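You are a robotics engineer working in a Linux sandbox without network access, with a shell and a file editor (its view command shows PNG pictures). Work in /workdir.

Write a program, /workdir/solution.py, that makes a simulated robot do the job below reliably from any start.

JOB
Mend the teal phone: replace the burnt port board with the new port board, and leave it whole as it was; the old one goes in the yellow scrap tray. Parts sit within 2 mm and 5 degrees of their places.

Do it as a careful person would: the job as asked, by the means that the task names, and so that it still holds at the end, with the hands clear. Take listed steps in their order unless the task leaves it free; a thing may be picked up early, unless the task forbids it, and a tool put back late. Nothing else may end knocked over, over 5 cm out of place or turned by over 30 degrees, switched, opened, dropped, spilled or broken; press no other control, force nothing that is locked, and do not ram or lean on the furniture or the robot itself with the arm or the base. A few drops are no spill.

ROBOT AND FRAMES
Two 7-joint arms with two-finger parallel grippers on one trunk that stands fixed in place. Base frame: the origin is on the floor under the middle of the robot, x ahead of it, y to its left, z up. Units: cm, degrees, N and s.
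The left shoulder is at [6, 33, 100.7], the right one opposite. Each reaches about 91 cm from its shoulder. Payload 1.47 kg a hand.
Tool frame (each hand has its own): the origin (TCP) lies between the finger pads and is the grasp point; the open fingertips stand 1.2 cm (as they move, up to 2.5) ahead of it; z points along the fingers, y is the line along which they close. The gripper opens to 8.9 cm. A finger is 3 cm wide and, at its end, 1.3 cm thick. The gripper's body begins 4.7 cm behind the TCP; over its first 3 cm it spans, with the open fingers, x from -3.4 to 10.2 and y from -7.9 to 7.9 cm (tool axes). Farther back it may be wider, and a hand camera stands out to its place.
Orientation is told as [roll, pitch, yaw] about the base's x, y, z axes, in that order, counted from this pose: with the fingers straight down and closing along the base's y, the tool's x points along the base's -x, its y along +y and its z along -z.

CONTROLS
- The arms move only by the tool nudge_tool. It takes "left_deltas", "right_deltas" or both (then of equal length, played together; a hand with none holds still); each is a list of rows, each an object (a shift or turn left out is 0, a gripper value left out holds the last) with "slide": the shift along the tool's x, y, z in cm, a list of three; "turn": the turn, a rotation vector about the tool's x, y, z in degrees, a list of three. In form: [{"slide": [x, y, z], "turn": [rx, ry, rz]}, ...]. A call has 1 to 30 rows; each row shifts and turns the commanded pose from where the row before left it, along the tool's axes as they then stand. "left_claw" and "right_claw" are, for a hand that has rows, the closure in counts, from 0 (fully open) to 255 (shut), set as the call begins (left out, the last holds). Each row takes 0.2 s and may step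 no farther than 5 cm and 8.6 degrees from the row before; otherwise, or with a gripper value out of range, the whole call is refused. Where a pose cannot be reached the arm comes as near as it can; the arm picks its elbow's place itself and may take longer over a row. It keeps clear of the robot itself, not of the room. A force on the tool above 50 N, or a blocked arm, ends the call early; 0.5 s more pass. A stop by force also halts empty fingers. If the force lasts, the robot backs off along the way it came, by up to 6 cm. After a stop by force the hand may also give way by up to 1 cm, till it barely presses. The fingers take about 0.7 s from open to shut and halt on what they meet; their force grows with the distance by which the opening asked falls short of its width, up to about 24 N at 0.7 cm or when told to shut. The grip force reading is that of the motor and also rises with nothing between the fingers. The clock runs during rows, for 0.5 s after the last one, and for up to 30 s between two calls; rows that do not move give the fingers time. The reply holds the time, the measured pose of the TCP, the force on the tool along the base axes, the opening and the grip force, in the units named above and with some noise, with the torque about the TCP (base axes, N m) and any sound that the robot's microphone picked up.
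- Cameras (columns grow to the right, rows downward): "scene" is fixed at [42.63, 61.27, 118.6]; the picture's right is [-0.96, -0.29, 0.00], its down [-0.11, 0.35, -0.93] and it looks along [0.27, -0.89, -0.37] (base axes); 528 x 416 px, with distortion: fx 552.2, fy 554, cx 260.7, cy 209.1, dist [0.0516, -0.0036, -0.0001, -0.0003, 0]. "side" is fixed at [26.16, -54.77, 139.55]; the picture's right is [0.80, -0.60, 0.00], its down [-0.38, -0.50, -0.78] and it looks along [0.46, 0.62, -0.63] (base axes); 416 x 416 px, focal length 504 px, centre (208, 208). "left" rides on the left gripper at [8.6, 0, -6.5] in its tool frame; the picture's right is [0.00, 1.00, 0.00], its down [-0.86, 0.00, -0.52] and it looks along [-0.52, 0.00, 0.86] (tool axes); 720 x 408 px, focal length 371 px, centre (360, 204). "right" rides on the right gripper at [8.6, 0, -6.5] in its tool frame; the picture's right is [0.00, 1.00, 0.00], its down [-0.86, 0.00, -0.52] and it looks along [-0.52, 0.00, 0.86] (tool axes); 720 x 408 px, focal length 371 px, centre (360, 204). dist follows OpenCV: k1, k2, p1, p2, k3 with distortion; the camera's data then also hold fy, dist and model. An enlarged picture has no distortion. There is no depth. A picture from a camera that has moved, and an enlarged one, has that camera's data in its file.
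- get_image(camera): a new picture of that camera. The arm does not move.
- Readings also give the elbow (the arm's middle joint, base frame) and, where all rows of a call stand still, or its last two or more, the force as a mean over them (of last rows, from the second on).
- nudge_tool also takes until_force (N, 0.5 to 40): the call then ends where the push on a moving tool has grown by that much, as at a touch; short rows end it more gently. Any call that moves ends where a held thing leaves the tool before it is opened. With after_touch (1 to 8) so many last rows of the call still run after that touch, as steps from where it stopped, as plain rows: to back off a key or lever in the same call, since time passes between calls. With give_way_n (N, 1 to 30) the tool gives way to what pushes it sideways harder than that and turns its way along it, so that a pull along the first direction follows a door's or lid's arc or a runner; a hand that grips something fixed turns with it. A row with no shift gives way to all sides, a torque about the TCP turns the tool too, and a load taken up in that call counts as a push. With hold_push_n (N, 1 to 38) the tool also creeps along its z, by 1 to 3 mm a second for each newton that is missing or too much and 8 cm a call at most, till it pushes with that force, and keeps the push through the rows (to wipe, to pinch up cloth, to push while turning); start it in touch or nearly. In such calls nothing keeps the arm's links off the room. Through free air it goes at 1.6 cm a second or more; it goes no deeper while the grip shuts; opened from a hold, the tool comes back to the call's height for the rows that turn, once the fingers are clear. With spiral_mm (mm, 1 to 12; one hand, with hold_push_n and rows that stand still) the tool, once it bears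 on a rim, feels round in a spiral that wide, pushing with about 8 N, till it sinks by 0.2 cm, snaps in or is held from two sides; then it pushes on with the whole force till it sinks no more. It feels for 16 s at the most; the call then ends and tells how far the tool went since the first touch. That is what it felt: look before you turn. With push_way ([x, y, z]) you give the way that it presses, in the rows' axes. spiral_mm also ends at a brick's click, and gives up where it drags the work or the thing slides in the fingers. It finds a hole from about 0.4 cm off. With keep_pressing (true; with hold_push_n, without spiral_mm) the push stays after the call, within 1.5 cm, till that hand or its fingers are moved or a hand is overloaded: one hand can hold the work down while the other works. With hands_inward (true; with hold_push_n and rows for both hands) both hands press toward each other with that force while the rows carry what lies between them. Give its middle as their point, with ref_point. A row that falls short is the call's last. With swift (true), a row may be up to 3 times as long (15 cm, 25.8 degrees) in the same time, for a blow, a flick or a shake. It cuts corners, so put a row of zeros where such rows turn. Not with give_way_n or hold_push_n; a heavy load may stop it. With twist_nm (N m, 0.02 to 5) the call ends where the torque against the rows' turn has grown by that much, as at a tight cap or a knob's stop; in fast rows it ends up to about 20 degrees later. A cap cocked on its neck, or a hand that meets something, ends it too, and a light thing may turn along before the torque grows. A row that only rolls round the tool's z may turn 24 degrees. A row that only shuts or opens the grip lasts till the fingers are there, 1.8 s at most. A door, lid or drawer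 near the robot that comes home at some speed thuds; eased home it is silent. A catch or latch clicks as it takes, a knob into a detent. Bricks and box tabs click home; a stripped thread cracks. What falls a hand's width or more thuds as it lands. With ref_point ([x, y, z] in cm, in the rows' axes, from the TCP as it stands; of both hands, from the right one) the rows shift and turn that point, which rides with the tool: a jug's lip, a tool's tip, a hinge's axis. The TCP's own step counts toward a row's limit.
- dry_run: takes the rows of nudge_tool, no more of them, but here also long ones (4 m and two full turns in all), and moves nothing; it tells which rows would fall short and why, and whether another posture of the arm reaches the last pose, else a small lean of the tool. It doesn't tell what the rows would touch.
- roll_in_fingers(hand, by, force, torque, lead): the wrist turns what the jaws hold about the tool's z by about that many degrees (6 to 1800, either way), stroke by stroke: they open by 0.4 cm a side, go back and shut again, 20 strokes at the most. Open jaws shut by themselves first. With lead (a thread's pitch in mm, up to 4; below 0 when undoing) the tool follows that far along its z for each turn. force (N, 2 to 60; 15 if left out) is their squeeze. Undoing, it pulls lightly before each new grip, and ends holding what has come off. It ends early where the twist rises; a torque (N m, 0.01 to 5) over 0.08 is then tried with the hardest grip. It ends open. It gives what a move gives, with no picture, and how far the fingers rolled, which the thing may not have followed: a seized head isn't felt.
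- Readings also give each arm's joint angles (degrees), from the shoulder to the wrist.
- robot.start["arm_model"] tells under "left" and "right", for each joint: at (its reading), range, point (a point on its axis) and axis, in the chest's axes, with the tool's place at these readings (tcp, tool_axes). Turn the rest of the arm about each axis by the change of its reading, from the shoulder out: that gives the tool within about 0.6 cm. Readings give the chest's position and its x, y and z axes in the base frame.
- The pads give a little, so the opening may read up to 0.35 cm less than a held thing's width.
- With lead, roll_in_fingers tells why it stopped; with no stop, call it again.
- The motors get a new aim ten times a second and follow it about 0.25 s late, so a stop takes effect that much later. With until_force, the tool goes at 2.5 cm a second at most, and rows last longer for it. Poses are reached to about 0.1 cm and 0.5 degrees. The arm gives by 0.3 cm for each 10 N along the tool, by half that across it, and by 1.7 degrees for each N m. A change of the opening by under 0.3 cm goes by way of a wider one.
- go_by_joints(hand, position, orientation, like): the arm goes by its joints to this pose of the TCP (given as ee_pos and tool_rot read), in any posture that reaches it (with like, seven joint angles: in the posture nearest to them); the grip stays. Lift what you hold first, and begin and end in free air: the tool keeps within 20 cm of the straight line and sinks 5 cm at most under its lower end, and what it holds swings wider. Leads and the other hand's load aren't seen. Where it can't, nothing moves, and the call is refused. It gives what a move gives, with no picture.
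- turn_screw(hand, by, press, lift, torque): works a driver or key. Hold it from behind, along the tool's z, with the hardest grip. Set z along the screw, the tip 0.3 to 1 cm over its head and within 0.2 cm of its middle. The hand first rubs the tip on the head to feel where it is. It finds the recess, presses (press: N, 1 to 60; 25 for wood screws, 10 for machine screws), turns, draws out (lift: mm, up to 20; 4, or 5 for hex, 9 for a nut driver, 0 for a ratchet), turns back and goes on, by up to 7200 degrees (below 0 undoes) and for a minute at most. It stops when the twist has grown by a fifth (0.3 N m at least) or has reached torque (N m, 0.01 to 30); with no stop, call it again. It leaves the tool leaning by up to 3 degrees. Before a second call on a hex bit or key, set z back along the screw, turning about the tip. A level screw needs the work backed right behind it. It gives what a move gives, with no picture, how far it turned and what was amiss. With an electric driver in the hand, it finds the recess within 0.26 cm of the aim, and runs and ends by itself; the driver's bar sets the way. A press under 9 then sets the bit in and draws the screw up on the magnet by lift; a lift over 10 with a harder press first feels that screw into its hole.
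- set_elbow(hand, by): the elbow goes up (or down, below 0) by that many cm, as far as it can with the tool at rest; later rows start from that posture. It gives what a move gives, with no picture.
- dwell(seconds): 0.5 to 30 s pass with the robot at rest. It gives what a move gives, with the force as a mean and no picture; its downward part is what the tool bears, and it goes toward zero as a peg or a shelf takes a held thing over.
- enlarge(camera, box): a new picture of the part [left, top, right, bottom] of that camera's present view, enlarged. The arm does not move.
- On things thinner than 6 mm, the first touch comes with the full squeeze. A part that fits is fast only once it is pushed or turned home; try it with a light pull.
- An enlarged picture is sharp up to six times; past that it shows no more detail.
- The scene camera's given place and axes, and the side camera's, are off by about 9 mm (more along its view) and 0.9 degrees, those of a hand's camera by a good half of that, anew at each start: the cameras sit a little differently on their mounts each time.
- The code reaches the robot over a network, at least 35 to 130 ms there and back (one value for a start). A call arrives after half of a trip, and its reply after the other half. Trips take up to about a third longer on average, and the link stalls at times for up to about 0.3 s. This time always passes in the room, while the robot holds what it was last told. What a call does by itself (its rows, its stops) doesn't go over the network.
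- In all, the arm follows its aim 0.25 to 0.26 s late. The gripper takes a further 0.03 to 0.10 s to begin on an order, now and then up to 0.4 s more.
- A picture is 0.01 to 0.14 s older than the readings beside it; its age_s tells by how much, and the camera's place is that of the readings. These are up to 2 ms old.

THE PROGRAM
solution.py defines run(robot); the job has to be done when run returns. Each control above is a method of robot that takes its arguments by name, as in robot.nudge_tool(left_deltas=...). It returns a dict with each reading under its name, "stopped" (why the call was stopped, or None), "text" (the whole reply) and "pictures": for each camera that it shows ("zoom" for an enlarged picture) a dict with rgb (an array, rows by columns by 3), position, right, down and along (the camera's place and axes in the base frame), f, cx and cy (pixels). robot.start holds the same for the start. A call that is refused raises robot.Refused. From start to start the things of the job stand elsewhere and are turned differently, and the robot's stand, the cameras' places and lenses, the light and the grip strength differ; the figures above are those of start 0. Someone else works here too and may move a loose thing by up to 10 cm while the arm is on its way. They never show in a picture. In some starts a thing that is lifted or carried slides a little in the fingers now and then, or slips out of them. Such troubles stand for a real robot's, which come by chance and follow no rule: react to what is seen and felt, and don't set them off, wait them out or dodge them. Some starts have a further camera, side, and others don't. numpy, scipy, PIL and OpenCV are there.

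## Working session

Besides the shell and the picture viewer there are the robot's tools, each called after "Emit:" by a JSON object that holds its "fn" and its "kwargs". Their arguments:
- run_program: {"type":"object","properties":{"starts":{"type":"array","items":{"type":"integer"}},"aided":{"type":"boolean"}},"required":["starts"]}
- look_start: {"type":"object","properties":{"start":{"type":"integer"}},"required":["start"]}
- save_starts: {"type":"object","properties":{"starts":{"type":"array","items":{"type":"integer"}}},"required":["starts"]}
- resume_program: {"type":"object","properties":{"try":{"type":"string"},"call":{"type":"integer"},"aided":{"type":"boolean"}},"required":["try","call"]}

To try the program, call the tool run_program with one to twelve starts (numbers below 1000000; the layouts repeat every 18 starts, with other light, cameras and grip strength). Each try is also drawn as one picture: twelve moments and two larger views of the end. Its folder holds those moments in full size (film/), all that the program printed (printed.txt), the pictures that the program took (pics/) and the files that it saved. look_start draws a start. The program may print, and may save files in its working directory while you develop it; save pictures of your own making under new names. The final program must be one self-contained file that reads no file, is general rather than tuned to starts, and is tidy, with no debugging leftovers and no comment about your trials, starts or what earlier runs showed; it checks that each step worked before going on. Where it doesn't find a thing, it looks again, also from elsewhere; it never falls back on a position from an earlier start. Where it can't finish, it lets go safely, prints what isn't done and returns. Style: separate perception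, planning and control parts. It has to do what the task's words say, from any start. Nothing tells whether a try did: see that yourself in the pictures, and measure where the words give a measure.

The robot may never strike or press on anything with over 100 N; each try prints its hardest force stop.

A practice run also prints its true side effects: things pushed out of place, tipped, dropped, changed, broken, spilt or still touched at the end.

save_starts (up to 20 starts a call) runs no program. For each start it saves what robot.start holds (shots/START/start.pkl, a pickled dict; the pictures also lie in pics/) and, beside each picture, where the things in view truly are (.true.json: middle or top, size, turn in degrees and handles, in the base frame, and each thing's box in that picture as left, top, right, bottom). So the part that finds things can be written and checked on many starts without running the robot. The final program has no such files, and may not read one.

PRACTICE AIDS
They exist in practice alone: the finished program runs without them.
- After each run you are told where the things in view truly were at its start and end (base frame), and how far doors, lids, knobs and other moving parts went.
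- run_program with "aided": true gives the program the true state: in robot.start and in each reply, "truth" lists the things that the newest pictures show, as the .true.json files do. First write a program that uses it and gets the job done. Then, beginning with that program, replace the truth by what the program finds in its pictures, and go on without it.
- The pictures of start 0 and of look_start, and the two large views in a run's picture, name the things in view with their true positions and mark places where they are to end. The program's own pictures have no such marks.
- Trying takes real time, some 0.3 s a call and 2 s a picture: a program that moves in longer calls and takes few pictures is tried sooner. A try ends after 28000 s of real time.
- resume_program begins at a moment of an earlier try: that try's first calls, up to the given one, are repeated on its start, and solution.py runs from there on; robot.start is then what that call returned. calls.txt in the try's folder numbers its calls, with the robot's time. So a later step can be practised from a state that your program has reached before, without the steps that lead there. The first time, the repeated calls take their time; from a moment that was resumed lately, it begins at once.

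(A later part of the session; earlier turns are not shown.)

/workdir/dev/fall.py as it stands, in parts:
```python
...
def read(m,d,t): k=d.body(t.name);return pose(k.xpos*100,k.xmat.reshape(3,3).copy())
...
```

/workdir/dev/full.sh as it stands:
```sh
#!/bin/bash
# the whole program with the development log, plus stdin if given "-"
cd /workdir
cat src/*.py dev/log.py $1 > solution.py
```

```bash
cd /workdir; cat src/70_mover.py src/90_job.py
```

```text
class Mover:
    """Carries out planned moves with the working hand."""

    SNAP_FORCES = (12, 15, 18)

    def __init__(self, hands, scout):
        self.hands, self.scout, self.bench = hands, scout, scout.bench

    @property
    def hand(self):
        return self.hands.working

    def take(self, part, grip):
        """Grips the part; gives the grip as it has turned out."""
        hand, bench = self.hand, self.bench
        tool = bench.places[part] @ inverse(grip.in_hand)
        bench.failed_grips.append(tool)
        stops = [overhead(bench, part, grip, stop, more=2.5) for stop in by_way_of_upright(tool) + [tool]]
        hand.move(*stops, shifted(stops[-1], -2 * UP), rest=1, opening=grip.width + 2 * FINGER_GAP)
        if part not in bench.fast:
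            self.scout.confirm(part)
        bench.misses_in_a_row += 1
        hand.settle(shifted(tool, UP * (part.high[2] + 0.1)))
        hand.settle(tool)
        if hand.pose[2, 3] > tool[2, 3] + 0.2:
            raise Setback(f"the fingers met something beside the {part.name}")
        if hand.reading("wrist_force")[2] > 2:
            hand.move(shifted(hand.aim, UP * 0.14))
        hand.squeeze(grip.width)
        bench.fast.discard(part)
        bench.misses_in_a_row = 0
        off_plan = (inverse(hand.pose) @ bench.places[part] - grip.in_hand)[:3, 3]
        return grip._replace(in_hand=shifted(grip.in_hand, off_plan * (1, 0, 1)))

    def carry(self, part, grip, end):
        start = self.hand.aim
        first, *others = (overhead(self.bench, part, grip, stop)
                          for stop in [start, *by_way_of_upright(start), *by_way_of_upright(end), end])
        self.hand.move(first, speed=3)
        self.hand.move(*others, speed=14, rest=1)

    def set_down(self, tool):
        if not self.hand.move(shifted(tool, UP * 0.4), speed=2.5, until_force=3):
            self.hand.move(shifted(tool, -UP * 0.3), speed=0.8, until_force=2.5)

    def seat(self, part, tool):
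        """Lets the part into its seat and presses it home; tries again if it doesn't snap or sink in."""
        hand = self.hand
        for trial, force in enumerate(self.SNAP_FORCES):
            hand.lift_off(shifted(tool, UP * (part.high[2] + 0.2)))
            hand.settle(shifted(tool, UP * 0.8 * part.high[2]))
            hand.move(shifted(tool, UP * 0.15), speed=1.5, until_force=3)
            if part in (NEW_BOARD, BATTERY) or trial:
                hand.feel_round(0.2 + 0.02 * part.radius)
            if part is not NEW_BOARD:
                hand.press(force)
            if hand.snapped or part is NEW_BOARD and hand.pose[2, 3] < tool[2, 3] + 0.08:
                return

    def transfer(self, move):
        hand, bench, part = self.hand, self.bench, move.thing
        grip = self.take(part, move.grip)
        tool = move.target @ inverse(grip.in_hand)
        try:
            self.carry(part, grip, tool)
            if isinstance(move.goal, InTray):
                self.scout.confirm(TRAY)
            if isinstance(move.goal, InSeat):
                self.seat(part, tool)
            else:
                self.set_down(tool)
        except Setback:
            bench.failed_grips += [tool] * hand.stuck
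            bench.places[part] = flat(*part.centre(hand.pose @ grip.in_hand)[:2], bench.level)
            self.scout.lose(part)
            raise
        bench.failed_grips.pop()
        bench.places[part] = levelled(move.target)
        hand.release(hand.held_width)
        above = overhead(bench, part, grip, hand.aim, more=2)
        hand.lift_off(above, *by_way_of_upright(above))
        if isinstance(move.goal, InSeat) and part is not NEW_BOARD:
            if not hand.snapped:
                raise Setback(f"the {part.name} did not snap in")
            bench.fast.add(part)

    def push(self, move):
        """Slides a thing along with the shut fingers, under their tips or ahead of them."""
        hand, bench, thing = self.hand, self.bench, move.thing
        above = at_height(move.start, bench.safe_height() + 3.5)
        hand.move(shifted(above, 2 * UP), above, rest=1, opening=WIDE_OPEN)
        self.scout.confirm(thing)
        bench.pushes.append(move)
        bench.misses_in_a_row = 0
        hand.move(rest=4, opening=0)
        hand.move(shifted(move.start, -UP * 0.8 * move.on_top), speed=1.5, until_force=2)
        how = {"hold_push_n": 1 + thing.radius} if move.on_top else {"until_force": 6}
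        hand.move(at_height(move.end, hand.aim[2, 3]), speed=1.5, rest=1, **how)
        bench.places[thing] = move.target
        if move.goal:
            hand.feel_round(0.3)
        else:
            self.scout.lose(thing)
        hand.lift_off(at_height(hand.aim, above[2, 3] + 1))

    def make(self, move):
        self.scout.known -= {move.thing, self.bench.mat}
        self.push(move) if isinstance(move, Push) else self.transfer(move)

    def back_off(self):
        """Sets down whatever the working hand holds and takes the hand up."""
        hand = self.hand
        if hand.held_width:
            with contextlib.suppress(Setback):
                hand.move(at_height(hand.aim, self.bench.level), speed=2, until_force=3)
            with contextlib.suppress(Setback):
                hand.release(hand.opening)
        with contextlib.suppress(Setback):
            above = at_height(hand.aim, max(self.bench.safe_height() + 5, hand.aim[2, 3] + 1))
            hand.lift_off(above, *by_way_of_upright(above))
        if hand.stuck:
            hand.go_to(READY)


# ======================================================================
# The job
# ======================================================================

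class Repair:
    """Takes the phone apart, swaps its port board and puts it together again."""

    ATTEMPTS, MOVES = 12, 20

    def __init__(self, hands):
        self.hands, self.scout = hands, Scout(hands)
        self.bench = self.mover = None
        self.changed_hands = False

    def steps(self):
        """What is to be done, in order: the words for each step, and the function that does it."""
        return [("find the phone, the tray and the new board", self.get_ready),
                ("take off the cover", lambda: self.reach(Aside(self.bench, COVER))),
                ("take out the battery", lambda: self.reach(Aside(self.bench, BATTERY))),
                ("take off the frame", lambda: self.reach(Aside(self.bench, FRAME))),
                ("put the burnt board in the tray", lambda: self.reach(InTray(self.bench, BURNT_BOARD))),
                ("fit the new board and the frame over it", self.fit_board_under_frame),
                ("put the battery back", lambda: self.reach(InSeat(self.bench, BATTERY))),
                ("put the cover back", lambda: self.reach(InSeat(self.bench, COVER))),
                ("see that the burnt board is still in the tray", self.check_tray)]

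    def get_ready(self):
        self.bench = self.scout.find_everything()
        self.mover = Mover(self.hands, self.scout)

    def advance(self, goal):
        """Looks, and makes the next move toward the goal; tells whether it was seen to be met instead."""
        scout, bench, part = self.scout, self.bench, goal.part
        for thing in [*goal.things, *scout.lost]:
            if thing not in scout.known:
                scout.locate(thing)
        if goal.is_met():
            if isinstance(goal, InSeat):
                bench.places[part] = bench.seat(part)
            return True
        arms = {hand.arm: 15 * (hand is not self.hands.working) for hand in self.hands.both}
        move = plan_move(bench, arms, goal)
        if bench.mat not in scout.known and not (move and isinstance(move.goal, (InSeat, InTray))):
            scout.survey_mat()
            move = plan_move(bench, arms, goal)
        if move is None:
            raise Unfinished(f"no way was found to bring the {part.name} {goal.words}")
        self.begin(move)
        return False

    def begin(self, move):
        """Makes the move, or first has the thing looked at anew; a hand that takes over does that once."""
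        scout = self.scout
        if move.arm is not self.hands.working.arm:
            self.hands.use(move.arm)
            scout.prepare_camera()
            if not self.changed_hands and move.thing not in self.bench.fast:
                scout.known.discard(move.thing)
            self.changed_hands = True
        if move.thing in scout.known:
            self.changed_hands = False
            self.mover.make(move)
        else:
            scout.locate(move.thing)

    def attempt(self, goal):
        """Works toward the goal; tells whether it was met before anything went wrong."""
        try:
            if any(self.advance(goal) for _ in range(self.MOVES)):
                return True
        except Setback as setback:
            print(f"Starting over with the {goal.part.name}: {setback}.")
            self.mover.back_off()
            return False
        raise Unfinished(f"the {goal.part.name} came no nearer to going {goal.words}")

    def reach(self, goal):
        if not any(self.attempt(goal) for _ in range(self.ATTEMPTS)):
            raise Unfinished(f"the {goal.part.name} could not be brought {goal.words}")

    def fit_board_under_frame(self):
        """The board lies loose till the frame is on, so it is checked again after any mishap with the frame."""
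        for _ in range(self.ATTEMPTS):
            self.reach(InSeat(self.bench, NEW_BOARD))
            if self.attempt(InSeat(self.bench, FRAME)):
                return
            self.reach(Aside(self.bench, FRAME))
            self.scout.known.discard(NEW_BOARD)
        raise Unfinished("the frame could not be put on")

    def check_tray(self):
        self.scout.known -= {TRAY, BURNT_BOARD}
        self.reach(InTray(self.bench, BURNT_BOARD))


def run(robot):
    hands = Hands(robot)
    to_do = Repair(hands).steps()
    try:
        while to_do:
            _, step = to_do[0]
            step()
            del to_do[0]
        print("The phone is whole again with its new port board, and the burnt one is in the scrap tray.")
    except (Unfinished, Setback) as reason:
        print(f"The repair is not finished: {reason}. Not done: {'; '.join(words for words, _ in to_do)}.")
    if hands.working:
        with contextlib.suppress(Setback):
            hands.working.go_to(READY)
```

```bash
cd /workdir; cat dev/log.py; cat dev/l.sh; cat dev/ex7.py | head -12; head -60 runs/062_start1402/log.txt | cut -c1-200
```

```text
# ---- development log
import time as _time
np.set_printoptions(suppress=True,precision=2,linewidth=200)
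_LOG=open('log.txt','w');_S={'pic':0,'truth':{},'clock':0,'calls':0}
NAMES={'cover':'teal back cover','battery':'orange phone battery','frame':'grey speaker frame','new board':'new port board','burnt board':'burnt port board','scrap tray':'yellow scrap tray'}
def log(*a,loud=False):
    print('%6.1f c%d p%d'%(_S['clock'],_S['calls'],_S['pic']),*a,file=_LOG,flush=True)
    if loud: print('%.0f'%_S['clock'],*a)
def ps(p): return 'None' if p is None else '%s y%.1f t%.1f'%(p[:3,3],yaw_of(p),tilt_of(p))
def tr(thing):
    t=_S['truth'].get(NAMES.get(thing.name));return ' TRUE %s y%d t%d'%(t['centre'],t['yaw'],t['tilt']) if t else ''
class _Spy:
    def __init__(s,r): s.r=r;s.start=r.start;s.Refused=r.Refused
    def __getattr__(s,n):
        def f(**k):
            r=getattr(s.r,n)(**k);_S['calls']+=1;_S['pic']+=len(r.get('pictures') or {});_S['clock']=r.get('clock',_S['clock'])
            for t in r.get('truth',[]): _S['truth'][t['name']]=t
            h=[l for l in r['text'].splitlines() if l.startswith('heard')]
            if n in('nudge_tool','go_by_joints'):
                sd='left' if 'left_deltas' in k or k.get('hand')=='left' else 'right'
                log('    .',sd[0],len(k.get(sd+'_deltas',[])),r[sd+'_ee_pos'],r[sd+'_tool_rot'],'F',r[sd+'_wrist_force'],'w',r[sd+'_gripper_width'],r[sd+'_gripper_force'],(r['stopped'] or '')[:60],*h)
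            if 'out of reach' in r['text']: log('SHORT',r['text'][:700].replace('\n',' | '),r.get('left_joint angles'),r.get('right_joint angles'))
            return r
        return f
def _wrap(owner,name,say):
    f=owner[name] if isinstance(owner,dict) else getattr(owner,name)
    def g(*a,**k):
        t=_time.process_time()
        try: r=f(*a,**k)
        except Setback as e:
            if not hasattr(e,'said'): e.said=1;log('SETBACK in',name,e,loud=True)
            raise
        s=say(r,*a,**k)
        if s: log(name,s,'(%.1fs)'%(_time.process_time()-t))
        return r
    owner.__setitem__(name,g) if isinstance(owner,dict) else setattr(owner,name,g)
_G=globals()
_wrap(_G,'identify',lambda r,s,v,*a:'%s q%.2f %s eye %s%s'%(s.name,r.quality,ps(r.place),v[0].eye.error.round(3).tolist(),tr(s)))
_wrap(_G,'calibrate_eye',lambda r,s,v,*a:'%s n%d q%.2f %s eye %s%s'%(s.name,len(v),r.quality,ps(r.place),v[0].eye.error.round(3).tolist(),tr(s)))
_wrap(_G,'scan',lambda r,s,v,c,reach,*a:reach>3 and '%s %d %s'%(s.name,len(r),' | '.join('%.2f %s'%(k.score,ps(k.place)) for k in r[:3])))
_wrap(_G,'plan_move',lambda r,b,a,g:'%s %s '%(g.part.name,type(g).__name__)+('%s %s w%.1f cost %.0f tool %s yaw %.0f lean %s -> %s'%(type(r.goal).__name__,r.arm.side,r.grip.width,r.grip.cost,(t:=b.places[g.part]@inverse(r.grip.in_hand))[:3,3],r.arm.wound(yaw_and_lean(t)[0]),yaw_and_lean(t)[1][:2].round(),ps(r.target)) if isinstance(r,Carry) else '%s %s %s %s -> %s'%('drag' if r.on_top else 'shove',r.thing.name,r.arm.side,ps(r.start),ps(r.end)) if r else 'NONE'))
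_wrap(_G,'fit',lambda r,s,g,v,leeway=None,**k:leeway is LYING and len(v)==1 and '%s q%.2f %s'%(s.name,r.quality,difference(g,r.place)[[0,1,5]]))
_wrap(Mover,'seat',lambda r,s,p,t:'%s clicked %s miss %s'%(p.name,s.hand.snapped,apply(s.hand.pose,(0,0,2.5))-apply(t,(0,0,2.5))))
_wrap(Hand,'feel_round',lambda r,s,*a:'%s F %s'%(s.pose[:3,3],s.reading('wrist_force')))
_wrap(Hand,'press',lambda r,s,*a:'%s F %s'%(s.pose[:3,3],s.reading('wrist_force')))
_wrap(Hands,'use',lambda r,s,a:None)
_wrap(Hand,'go_to',lambda r,s,a:'%s %s'%(s.side,a[0]))
_wrap(Repair,'advance',lambda r,s,g:r and 'DONE %s %s %s'%(g.part.name,type(g).__name__,_S.get('d') if isinstance(g,InSeat) else ''))
_met=InSeat.is_met
def _is_met(g):
    _S['d']=difference(g.bench.seat(g.part),g.bench.places[g.part]);return _met(g)
InSeat.is_met=_is_met
_run=run
def run(robot):
    t=_time.time();_run(_Spy(robot));log('END real %.0f cpu %.0f'%(_time.time()-t,_time.process_time()),loud=True)
import pickle as _pk
_SH={s.name:s for s in (COVER,BATTERY,FRAME,NEW_BOARD,BURNT_BOARD,TRAY,REST)}
_adv=Repair.advance
def _advance(s,g):
    b=s.bench;nm=lambda t:[getattr(k,'name','mat') for k in t]
    _S.setdefault('states',{})[_S['calls']]=_pk.dumps(dict(phone=b.phone,fast=nm(b.fast),places={k.name:v for k,v in b.places.items()},bare=b.mat.bare,known=nm(s.scout.known),lost=nm(s.scout.lost),
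        hands=[(h.aim,h.eye.error,h.eye.calibrated,h is s.hands.working) for h in s.hands.both]))
    _pk.dump(_S['states'],open('states.pkl','wb'))
    return _adv(s,g)
Repair.advance=_advance
def GV_(folder,h):
    p=dict(h.robot.start['pictures'][h.side],rgb=cv2.imread(f'/workdir/runs/{folder}/pics/000_{h.side}.png')[:,:,::-1]);return View(p,np.eye(4),h.eye,8.87)
def restore(robot,folder,call):
    "the program's state at a call of an earlier try"
    d=_pk.loads(_pk.load(open(f'/workdir/runs/{folder}/states.pkl','rb'))[call])
    st=_pk.load(open('/workdir/shots/%d/start.pkl'%(int(folder.split('start')[1])%18),'rb'));robot.start={**st,**robot.start,'pictures':st['pictures']}
    hands=Hands(_Spy(robot));_S['calls']=call
    for h,(aim,err,cal,w) in zip(hands.both,d['hands']):
        h.aim,h.eye.error,h.eye.calibrated=aim,err,cal
        if w: hands.working=h
    r=Repair(hands);r.bench=r.scout.bench=b=Bench(d['phone']);r.mover=Mover(hands,r.scout)
    T={**_SH,'mat':b.mat};b.fast={T[k] for k in d['fast']};b.places={T[k]:v for k,v in d['places'].items()};b.mat.bare=d['bare']
    b.mat.low,b.mat.high=np.percentile(b.mat.grid[b.mat.bare][:,:2],(.5,99),axis=0)
    for h in hands.both: h.eye.balance(GV_(folder,h))
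    r.scout.known={T[k] for k in d['known']};r.scout.lost={T[k] for k in d['lost']}
    return r
def drop(r,part,xy,lean=(0,0,0),spin=0,more=0):
    "takes the part and lets it fall over xy"
    b=r.bench
    if part not in r.scout.known: r.scout.locate(part)
    ways=pick_ups(b,{r.hands.working.arm:0},part,list(grips(part,b.places[part][2,2]<0)))
    for _ in range(3):
        try: grip=r.mover.take(part,ways[0][2]);break
        except Setback: r.mover.back_off();r.scout.locate(part);ways=pick_ups(b,{r.hands.working.arm:0},part,list(grips(part,b.places[part][2,2]<0)))
    h=r.hands.working
    h.move(overhead(b,part,grip,h.aim),speed=3)
    y=h.arm.sign*np.clip(abs(h.arm.wound(yaw_and_lean(h.aim)[0]))+spin,40,290)
    t=pose((0,0,70),tool_rotation(y,lean));t[:2,3]=np.array(xy)-part.centre(t@grip.in_hand)[:2]
    h.move(overhead(b,part,grip,t,more),speed=14,rest=1)
    h.held_width=None;h.move(rest=2,opening=grip.width+2)
    b.places[part]=flat(*xy,b.level);r.scout.lost.add(part);r.scout.known-={part,b.mat};r.mover.back_off()
def scenario(r,goal,name,*a,**k):
    r.scout.known.discard(r.bench.mat)
    t=_S['clock'];log('SCENARIO',name,a,k)
    try:
        drop(r,goal.part,*a,**k);t=_S['clock'];p=_S['pic'];r.reach(goal);print(name,'ok %.0fs'%(_S['clock']-t),'pic',p);return True
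    except (Unfinished,Setback) as e: print(name,'FAILED at %.0f'%_S['clock'],e);return False
#!/bin/bash
# l.sh run from to [all]
awk -v a=$2 -v b=$3 '$1>=a && $1<=b' /workdir/runs/$1*/log.txt | { [ -z "$4" ] && grep -v '    \. ' || cat; } | sed -E 's/eye \[[^]]*\]//; s/\([0-9.]+s\)//; s/ +/ /g; s/new board //' | cut -c1-175
def run(robot):
    r=restore(robot,FOLDER,CALL)
    try: [s() for _,s in r.steps()[1:]];print('whole')
    except (Unfinished,Setback) as e: print('FAILED',e)
    log('END')
   0.0 c173 p0 advance DONE new board InSeat [0. 0. 0. 0. 0. 0.] (0.0s)
   0.0 c173 p0 plan_move frame InSeat shove frame right [81.89 -5.43 77.32] y5.3 t150.0 -> [74.45 -6.38 77.32] y5.3 t150.0 (3.8s)
 301.5 c174 p0     . r 7 [62.51, -5.09, 100.78] [-0.1, 21.8, 179.7] F [-0.2, 0.6, 0.2] w 8.82 0.0 
 303.1 c176 p1     . r 5 [62.48, 6.97, 100.82] [-0.1, 21.8, 179.7] F [0.9, 0.5, -0.3] w 8.82 0.0 
 303.1 c177 p2 plan_move frame InSeat shove frame right [81.89 -5.43 77.32] y5.3 t150.0 -> [74.45 -6.38 77.32] y5.3 t150.0 (3.8s)
 309.5 c178 p2     . r 10 [81.82, -5.59, 80.68] [-7.0, 28.8, -174.5] F [0.1, -0.3, 0.1] w 8.82 0.0 
 309.5 c179 p3 fit frame q0.85 [-0.17 -0.02  2.68] (0.0s)
 312.0 c180 p3     . r 4 [81.82, -5.58, 80.71] [-7.0, 28.9, -174.5] F [0.4, -0.1, 0.4] w 0.0 22.8 
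 315.6 c181 p3     . r 12 [81.77, -5.52, 77.1] [-7.0, 28.9, -174.5] F [-0.5, -0.6, 0.1] w 0.0 23.0 stopped in row 12 (right hand): the force on the tool change
 321.5 c182 p3     . r 27 [74.4, -6.36, 77.12] [-7.0, 28.8, -174.5] F [-0.7, 0.4, -0.2] w 0.0 22.3 
 323.3 c183 p3     . r 6 [74.48, -6.45, 81.86] [-7.0, 28.9, -174.5] F [1.1, -0.7, 0.4] w 0.0 22.8 
 326.3 c184 p3     . r 11 [73.84, -19.74, 84.37] [0.0, 2.1, -135.1] F [-0.7, -0.4, 0.0] w 8.88 0.1 
 329.2 c186 p4     . r 11 [69.9, -18.0, 82.86] [-0.1, 22.0, 179.7] F [-0.4, 0.8, 0.5] w 8.88 0.0 
 331.6 c188 p5     . r 9 [73.35, -16.76, 84.27] [0.2, 1.7, 149.7] F [-0.2, -0.2, -1.6] w 8.88 0.1 
 331.6 c189 p6 identify burnt board q0.83 [ 75.44 -17.96  74.64] y-89.7 t0.0 eye [0.059, -0.272, 0.06, 0.105, -0.128, 0.079] (0.2s)
 334.3 c190 p6     . r 9 [65.62, -8.21, 88.96] [0.0, 21.7, 179.7] F [-0.4, 1.0, -1.0] w 8.88 0.0 
 335.8 c192 p7     . r 4 [65.73, -0.26, 88.94] [0.0, 21.7, 179.6] F [0.3, 0.1, -0.4] w 8.88 0.0 
 335.8 c193 p8 scan frame 3 0.57 [72.02 -3.56 74.21] y-105.0 t0.0 | 0.20 [63.33 -3.56 76.36] y-90.0 t0.0 | 0.18 [62.6   5.14 74.21] y-90.0 t0.0 (0.2s)
 338.7 c194 p8     . r 10 [69.74, -5.75, 88.22] [0.0, 11.9, -135.3] F [-1.2, -0.7, 0.5] w 8.88 0.0 
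 341.4 c196 p9     . r 10 [66.47, -3.48, 87.44] [-0.2, 21.9, 179.6] F [0.4, -0.9, 0.6] w 8.88 0.1 
 345.7 c198 p10     . r 18 [71.55, -5.18, 88.44] [0.3, -8.0, 75.0] F [0.9, -0.2, -0.4] w 8.88 0.0 
 345.7 c199 p11 identify frame q0.90 [71.99 -3.27 74.21] y-104.3 t0.0 eye [0.059, -0.272, 0.06, 0.105, -0.128, 0.079] (0.2s)
 349.0 c200 p11     . r 12 [73.22, -15.6, 88.76] [0.1, 11.8, 134.8] F [0.3, 0.6, -0.4] w 8.88 0.0 
 350.8 c202 p12     . r 6 [72.67, -13.09, 87.94] [-0.1, 22.0, 119.8] F [-0.1, 0.5, 0.0] w 8.88 0.1 
 354.1 c204 p13     . r 13 [74.74, -19.42, 89.06] [0.1, -8.1, 59.9] F [0.0, -0.9, -0.8] w 8.88 0.1 
 354.1 c205 p14 identify scrap tray q0.79 [ 75.5  -17.98  74.19] y89.9 t0.0 eye [0.059, -0.272, 0.06, 0.105, -0.128, 0.079] (0.1s)
 354.1 c205 p14 plan_move frame InSeat NoneType right w5.2 cost 22 tool [70.61 -8.7  76.53] yaw -284 lean [ 0. -0.] -> [71.   -3.   74.21] y-90.0 t0.0 (1.7s)
 360.4 c206 p14     . r 19 [62.48, -4.97, 100.92] [0.1, 21.9, 179.8] F [0.1, 0.0, 0.1] w 8.88 0.0 
 362.1 c208 p15     . r 5 [62.3, 6.99, 100.97] [0.1, 21.8, 179.9] F [1.6, 0.6, -0.1] w 8.88 0.1 
 362.1 c209 p16 plan_move frame InSeat NoneType right w5.2 cost 22 tool [70.61 -8.7  76.53] yaw -104 lean [ 0. -0.] -> [56.   -5.   74.21] y-90.0 t0.0 (1.4s)
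 366.9 c210 p16     . r 14 [70.42, -8.7, 80.2] [-0.1, -0.1, -104.3] F [-0.4, -0.4, 0.0] w 6.23 0.1 
 366.9 c211 p17 fit frame q0.87 [ 0.   -0.05  0.05] (0.0s)
 369.6 c212 p17     . r 10 [70.52, -8.62, 77.28] [0.0, -0.1, -104.3] F [1.1, -0.3, 0.4] w 6.23 0.0 
 370.4 c213 p17     . r 1 [70.58, -8.73, 77.32] [0.0, -0.1, -104.3] F [0.7, 0.3, 0.4] w 6.23 0.1 
 371.2 c214 p17     . r 1 [70.6, -8.77, 77.19] [0.0, -0.1, -104.3] F [-0.5, 0.6, 0.6] w 6.23 0.1 
 371.9 c215 p17     . r 1 [70.7, -8.69, 77.22] [0.0, -0.1, -104.3] F [0.0, -0.2, 0.4] w 6.23 0.1 
 372.7 c216 p17     . r 1 [70.61, -8.62, 77.18] [0.0, -0.1, -104.3] F [0.2, -0.9, 0.1] w 6.23 0.1 
 373.5 c217 p17     . r 1 [70.59, -8.77, 77.16] [0.0, -0.1, -104.3] F [0.5, -0.1, 0.3] w 6.23 0.1 
 374.6 c218 p17     . r 3 [70.58, -8.7, 76.54] [0.0, -0.1, -104.3] F [-0.1, 0.2, 0.2] w 6.23 0.1 
 376.0 c219 p17     . r 3 [70.6, -8.72, 76.57] [-0.4, 0.3, -104.3] F [-0.1, -0.3, -0.4] w 5.25 27.5 
 377.8 c220 p17     . r 6 [70.59, -8.77, 79.77] [-0.4, 0.3, -104.3] F [-0.9, 0.2, -1.1] w 5.25 27.7 
 379.9 c221 p17     . r 7 [55.79, -10.66, 79.81] [-0.3, 0.1, -90.1] F [0.3, 0.9, -0.1] w 5.25 27.7 
 381.6 c222 p17     . r 6 [55.96, -10.65, 77.02] [-0.3, 0.1, -90.1] F [0.4, -1.0, 0.0] w 5.25 28.2 
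 383.4 c223 p17     . r 5 [56.02, -10.67, 76.57] [-0.3, 0.2, -90.1] F [0.2, -0.3, 0.4] w 5.25 28.3 stopped in row 5 (right hand): the force on the tool changed
 384.8 c224 p17     . r 3 [56.01, -10.67, 76.56] [-0.3, 0.2, -90.1] F [0.1, -0.5, 0.0] w 6.16 0.1 
 386.7 c225 p17     . r 7 [55.96, -10.72, 81.75] [-0.1, 0.3, -90.0] F [0.2, -0.5, 0.2] w 6.16 0.2 
 389.1 c226 p17     . r 9 [54.93, -3.97, 88.54] [0.2, -7.6, -44.9] F [-0.3, 0.0, 1.0] w 8.84 0.1 
 392.0 c228 p18     . r 11 [56.01, -10.56, 87.5] [-0.1, 22.1, -90.0] F [0.0, 0.1, -0.3] w 8.84 0.1 
 394.8 c230 p19     . r 11 [57.2, -3.97, 88.46] [0.0, -7.9, -134.8] F [-0.3, 0.3, 0.0] w 8.84 0.0 
 394.8 c231 p20 identify frame q0.86 [55.96 -5.09 74.23] y-90.6 t0.0 eye [0.059, -0.272, 0.06, 0.105, -0.128, 0.079] (0.3s)
 394.8 c231 p20 plan_move frame InSeat InSeat right w5.2 cost 2 tool [55.92 -9.39 76.55] yaw -271 lean [ 0. -0.] -> [63.    1.   76.36] y-90.1 t0.0 (1.0s)
 400.7 c232 p20     . r 20 [55.82, -9.42, 80.29] [0.1, -0.2, 89.6] F [0.9, 1.2, 0.4] w 6.17 0.2 
 400.7 c233 p21 fit frame q0.79 [-0.01  0.01  0.03] (0.0s)
 403.4 c234 p21     . r 10 [55.93, -9.4, 77.14] [0.1, -0.2, 89.6] F [0.4, -0.5, 0.1] w 6.17 0.1 
 404.2 c235 p21     . r 1 [55.93, -9.4, 77.14] [0.1, -0.2, 89.6] F [0.6, 0.0, -0.5] w 6.17 0.1 
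 404.9 c236 p21     . r 1 [55.93, -9.43, 77.26] [0.1, -0.2, 89.6] F [-0.1, -0.8, -0.2] w 6.17 0.1 
 406.1 c237 p21     . r 3 [55.97, -9.42, 76.56] [0.1, -0.3, 89.6] F [0.4, -0.2, 0.1] w 6.17 0.0 
 408.0 c238 p21     . r 3 [55.83, -9.41, 76.52] [-0.1, 0.0, 89.2] F [0.4, -0.2, 0.2] w 5.24 27.3 
 409.7 c239 p21     . r 6 [55.93, -9.48, 79.85] [-0.1, 0.0, 89.2] F [0.1, -0.8, -0.3] w 5.24 26.8 
 411.3 c240 p21     . r 5 [62.87, -3.33, 79.59] [-0.2, 0.0, 89.7] F [0.0, 0.0, -0.8] w 5.24 28.0 
```

View /workdir/runs/062_start1402/film.png

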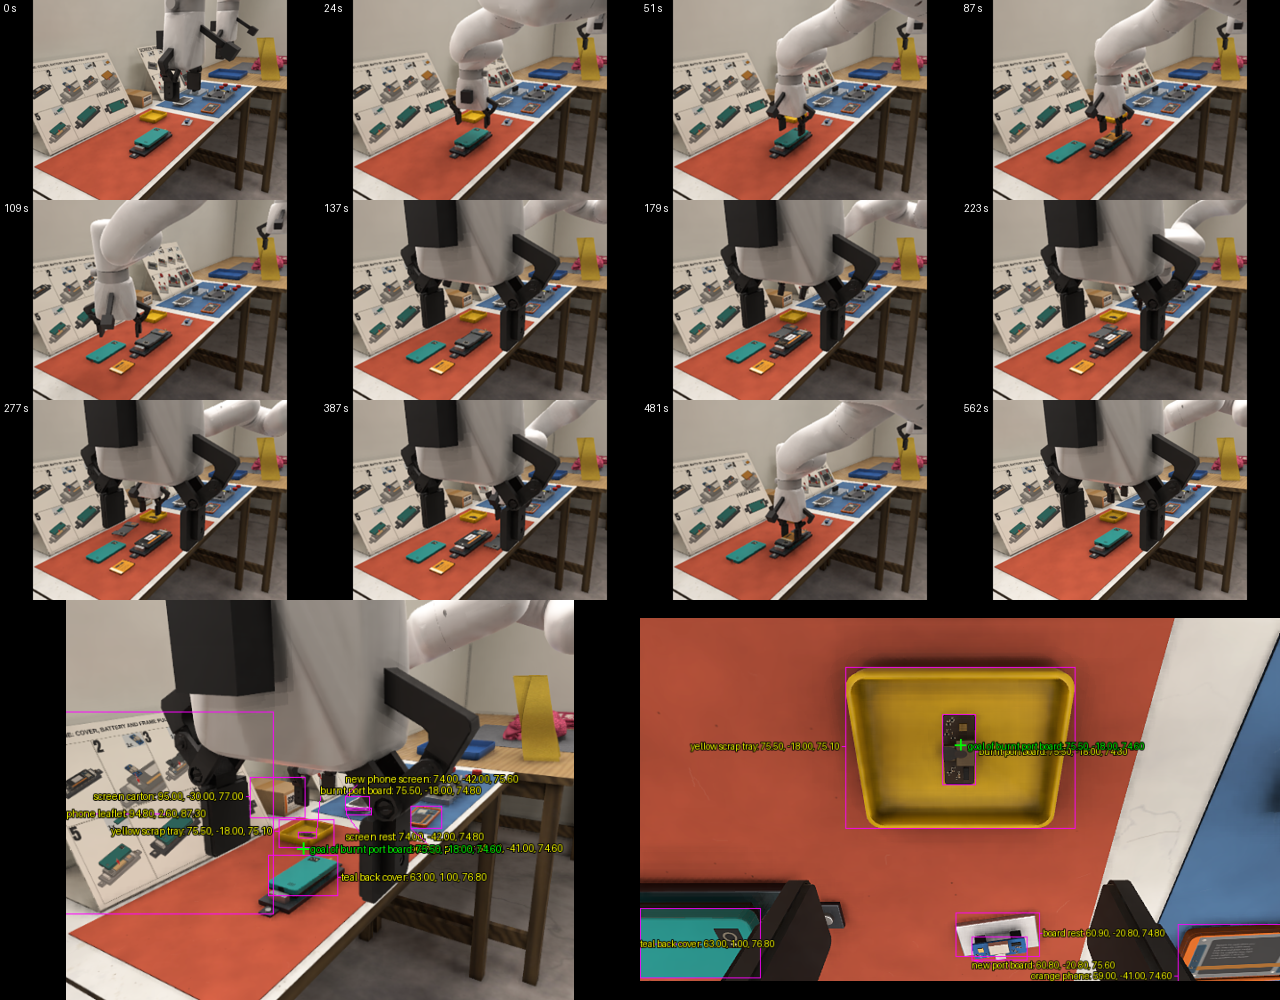

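```bash
cd /workdir; ls runs/061_start1402 runs/062_start1402; dev/l.sh 061_start1402 215 305 | head -40; sed -n 135,175p runs/062_start1402/calls.txt | cut -c1-200
```

```text
runs/061_start1402:
calls.txt
film
film.png
log.txt
pics
printed.txt
solution.py
states.pkl

runs/062_start1402:
calls.txt
film
film.png
log.txt
pics
printed.txt
solution.py
states.pkl
 217.7 c128 p40 identify burnt board q0.82 [ 75.56 -18.01 74.62] y-90.2 t0.0 
 217.7 c128 p40 advance DONE burnt board InTray 
 226.1 c134 p43 identify q0.88 [ 60.87 -20.76 75.42] y11.5 t0.0 
 226.1 c134 p43 plan_move InSeat InSeat right w1.6 cost 2 tool [ 60.87 -20.76 77.99] yaw -79 lean [-0. -0.] -> [63.01 5.97 76.36] y-90.1 t0.0 
 233.1 c136 p44 fit q0.74 [-0.02 -0.06 0.06] 
 254.5 c150 p44 feel_round [63.04 5.91 78.94] F [0.0, -0.8, 2.6] 
 254.5 c150 p44 seat clicked False miss [-0. -0.06 -0.02] 
 265.1 c158 p47 identify q0.88 [62.98 5.93 76.38] y-90.2 t0.0 
 265.1 c158 p47 advance DONE InSeat [ 0.04 -0.03 0.03 0. 0. -0.05] 
 265.1 c158 p47 plan_move frame InSeat InSeat right w5.2 cost 2 tool [71. -9.43 76.58] yaw -90 lean [0. 0.] -> [63. 1. 76.36] y-90.1 t0.0 
 270.6 c160 p48 fit frame q0.05 [-0.02 0.22 4.01] 
 270.6 c160 p48 SETBACK in advance the frame is no longer where it was
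 280.1 c167 p51 identify frame q0.91 [78.24 -3.41 74.24] y-82.8 t0.0 
 280.1 c167 p51 advance DONE frame Aside 
 290.9 c173 p54 identify q0.91 [62.97 5.93 76.42] y-90.2 t0.0 
 290.9 c173 p54 advance DONE InSeat [ 0.04 -0.03 0.06 0. -0. -0.09] 
 290.9 c173 p54 plan_move frame InSeat shove frame right [81.75 -4.26 77.39] y5.2 t150.0 -> [74.31 -5.2 77.39] y5.2 t150.0 
 298.8 c177 p56 plan_move frame InSeat shove frame right [81.75 -4.26 77.39] y5.2 t150.0 -> [74.31 -5.2 77.39] y5.2 t150.0 
135 232.9 s nudge_tool
136 233.0 s enlarge
137 235.0 s nudge_tool
138 235.8 s nudge_tool
139 236.7 s nudge_tool
140 237.5 s nudge_tool
141 243.4 s nudge_tool
142 244.8 s nudge_tool
143 248.2 s nudge_tool
144 249.2 s nudge_tool
145 249.9 s nudge_tool
146 250.7 s nudge_tool
147 251.4 s nudge_tool
148 252.2 s nudge_tool
149 253.0 s nudge_tool
150 258.9 s nudge_tool
151 260.5 s nudge_tool
152 261.9 s nudge_tool
153 264.1 s nudge_tool
154 264.1 s enlarge
155 266.9 s nudge_tool
156 266.9 s enlarge
157 269.7 s nudge_tool
158 269.8 s enlarge
159 275.2 s nudge_tool
160 275.2 s get_image
161 276.6 s nudge_tool
162 279.0 s nudge_tool
163 279.0 s enlarge
164 281.8 s nudge_tool
165 281.9 s enlarge
166 284.6 s nudge_tool
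167 284.7 s enlarge
168 289.0 s nudge_tool
169 289.1 s enlarge
170 292.6 s nudge_tool
171 292.7 s enlarge
172 295.5 s nudge_tool
173 295.6 s enlarge
174 301.5 s nudge_tool
175 301.6 s get_image
```

```bash
cd /workdir; ls runs/061_start1402/pics | grep -v json | sed -n 54,60p; cp -r src /tmp/src_063; dev/full.sh; awk 'length>120' src/*.py; python -c "import ast;ast.parse(open('solution.py').read())"; cat dev/show.py
```

```text
199_zoom.png
201_zoom.png
203_zoom.png
205_zoom.png
207_zoom.png
210_right.png
212_right.png
from geo import *
P=pics(sys.argv[1]);ims=[]
w=int(sys.argv[2])
for p in sys.argv[3:]:
    im=cv2.resize(loadpic(P[int(p)])['rgb'],(1440//w,816//w),interpolation=cv2.INTER_AREA);cv2.putText(im,p,(4,16),0,.6,(255,255,0),2);ims.append(im)
save(ims,w)
```

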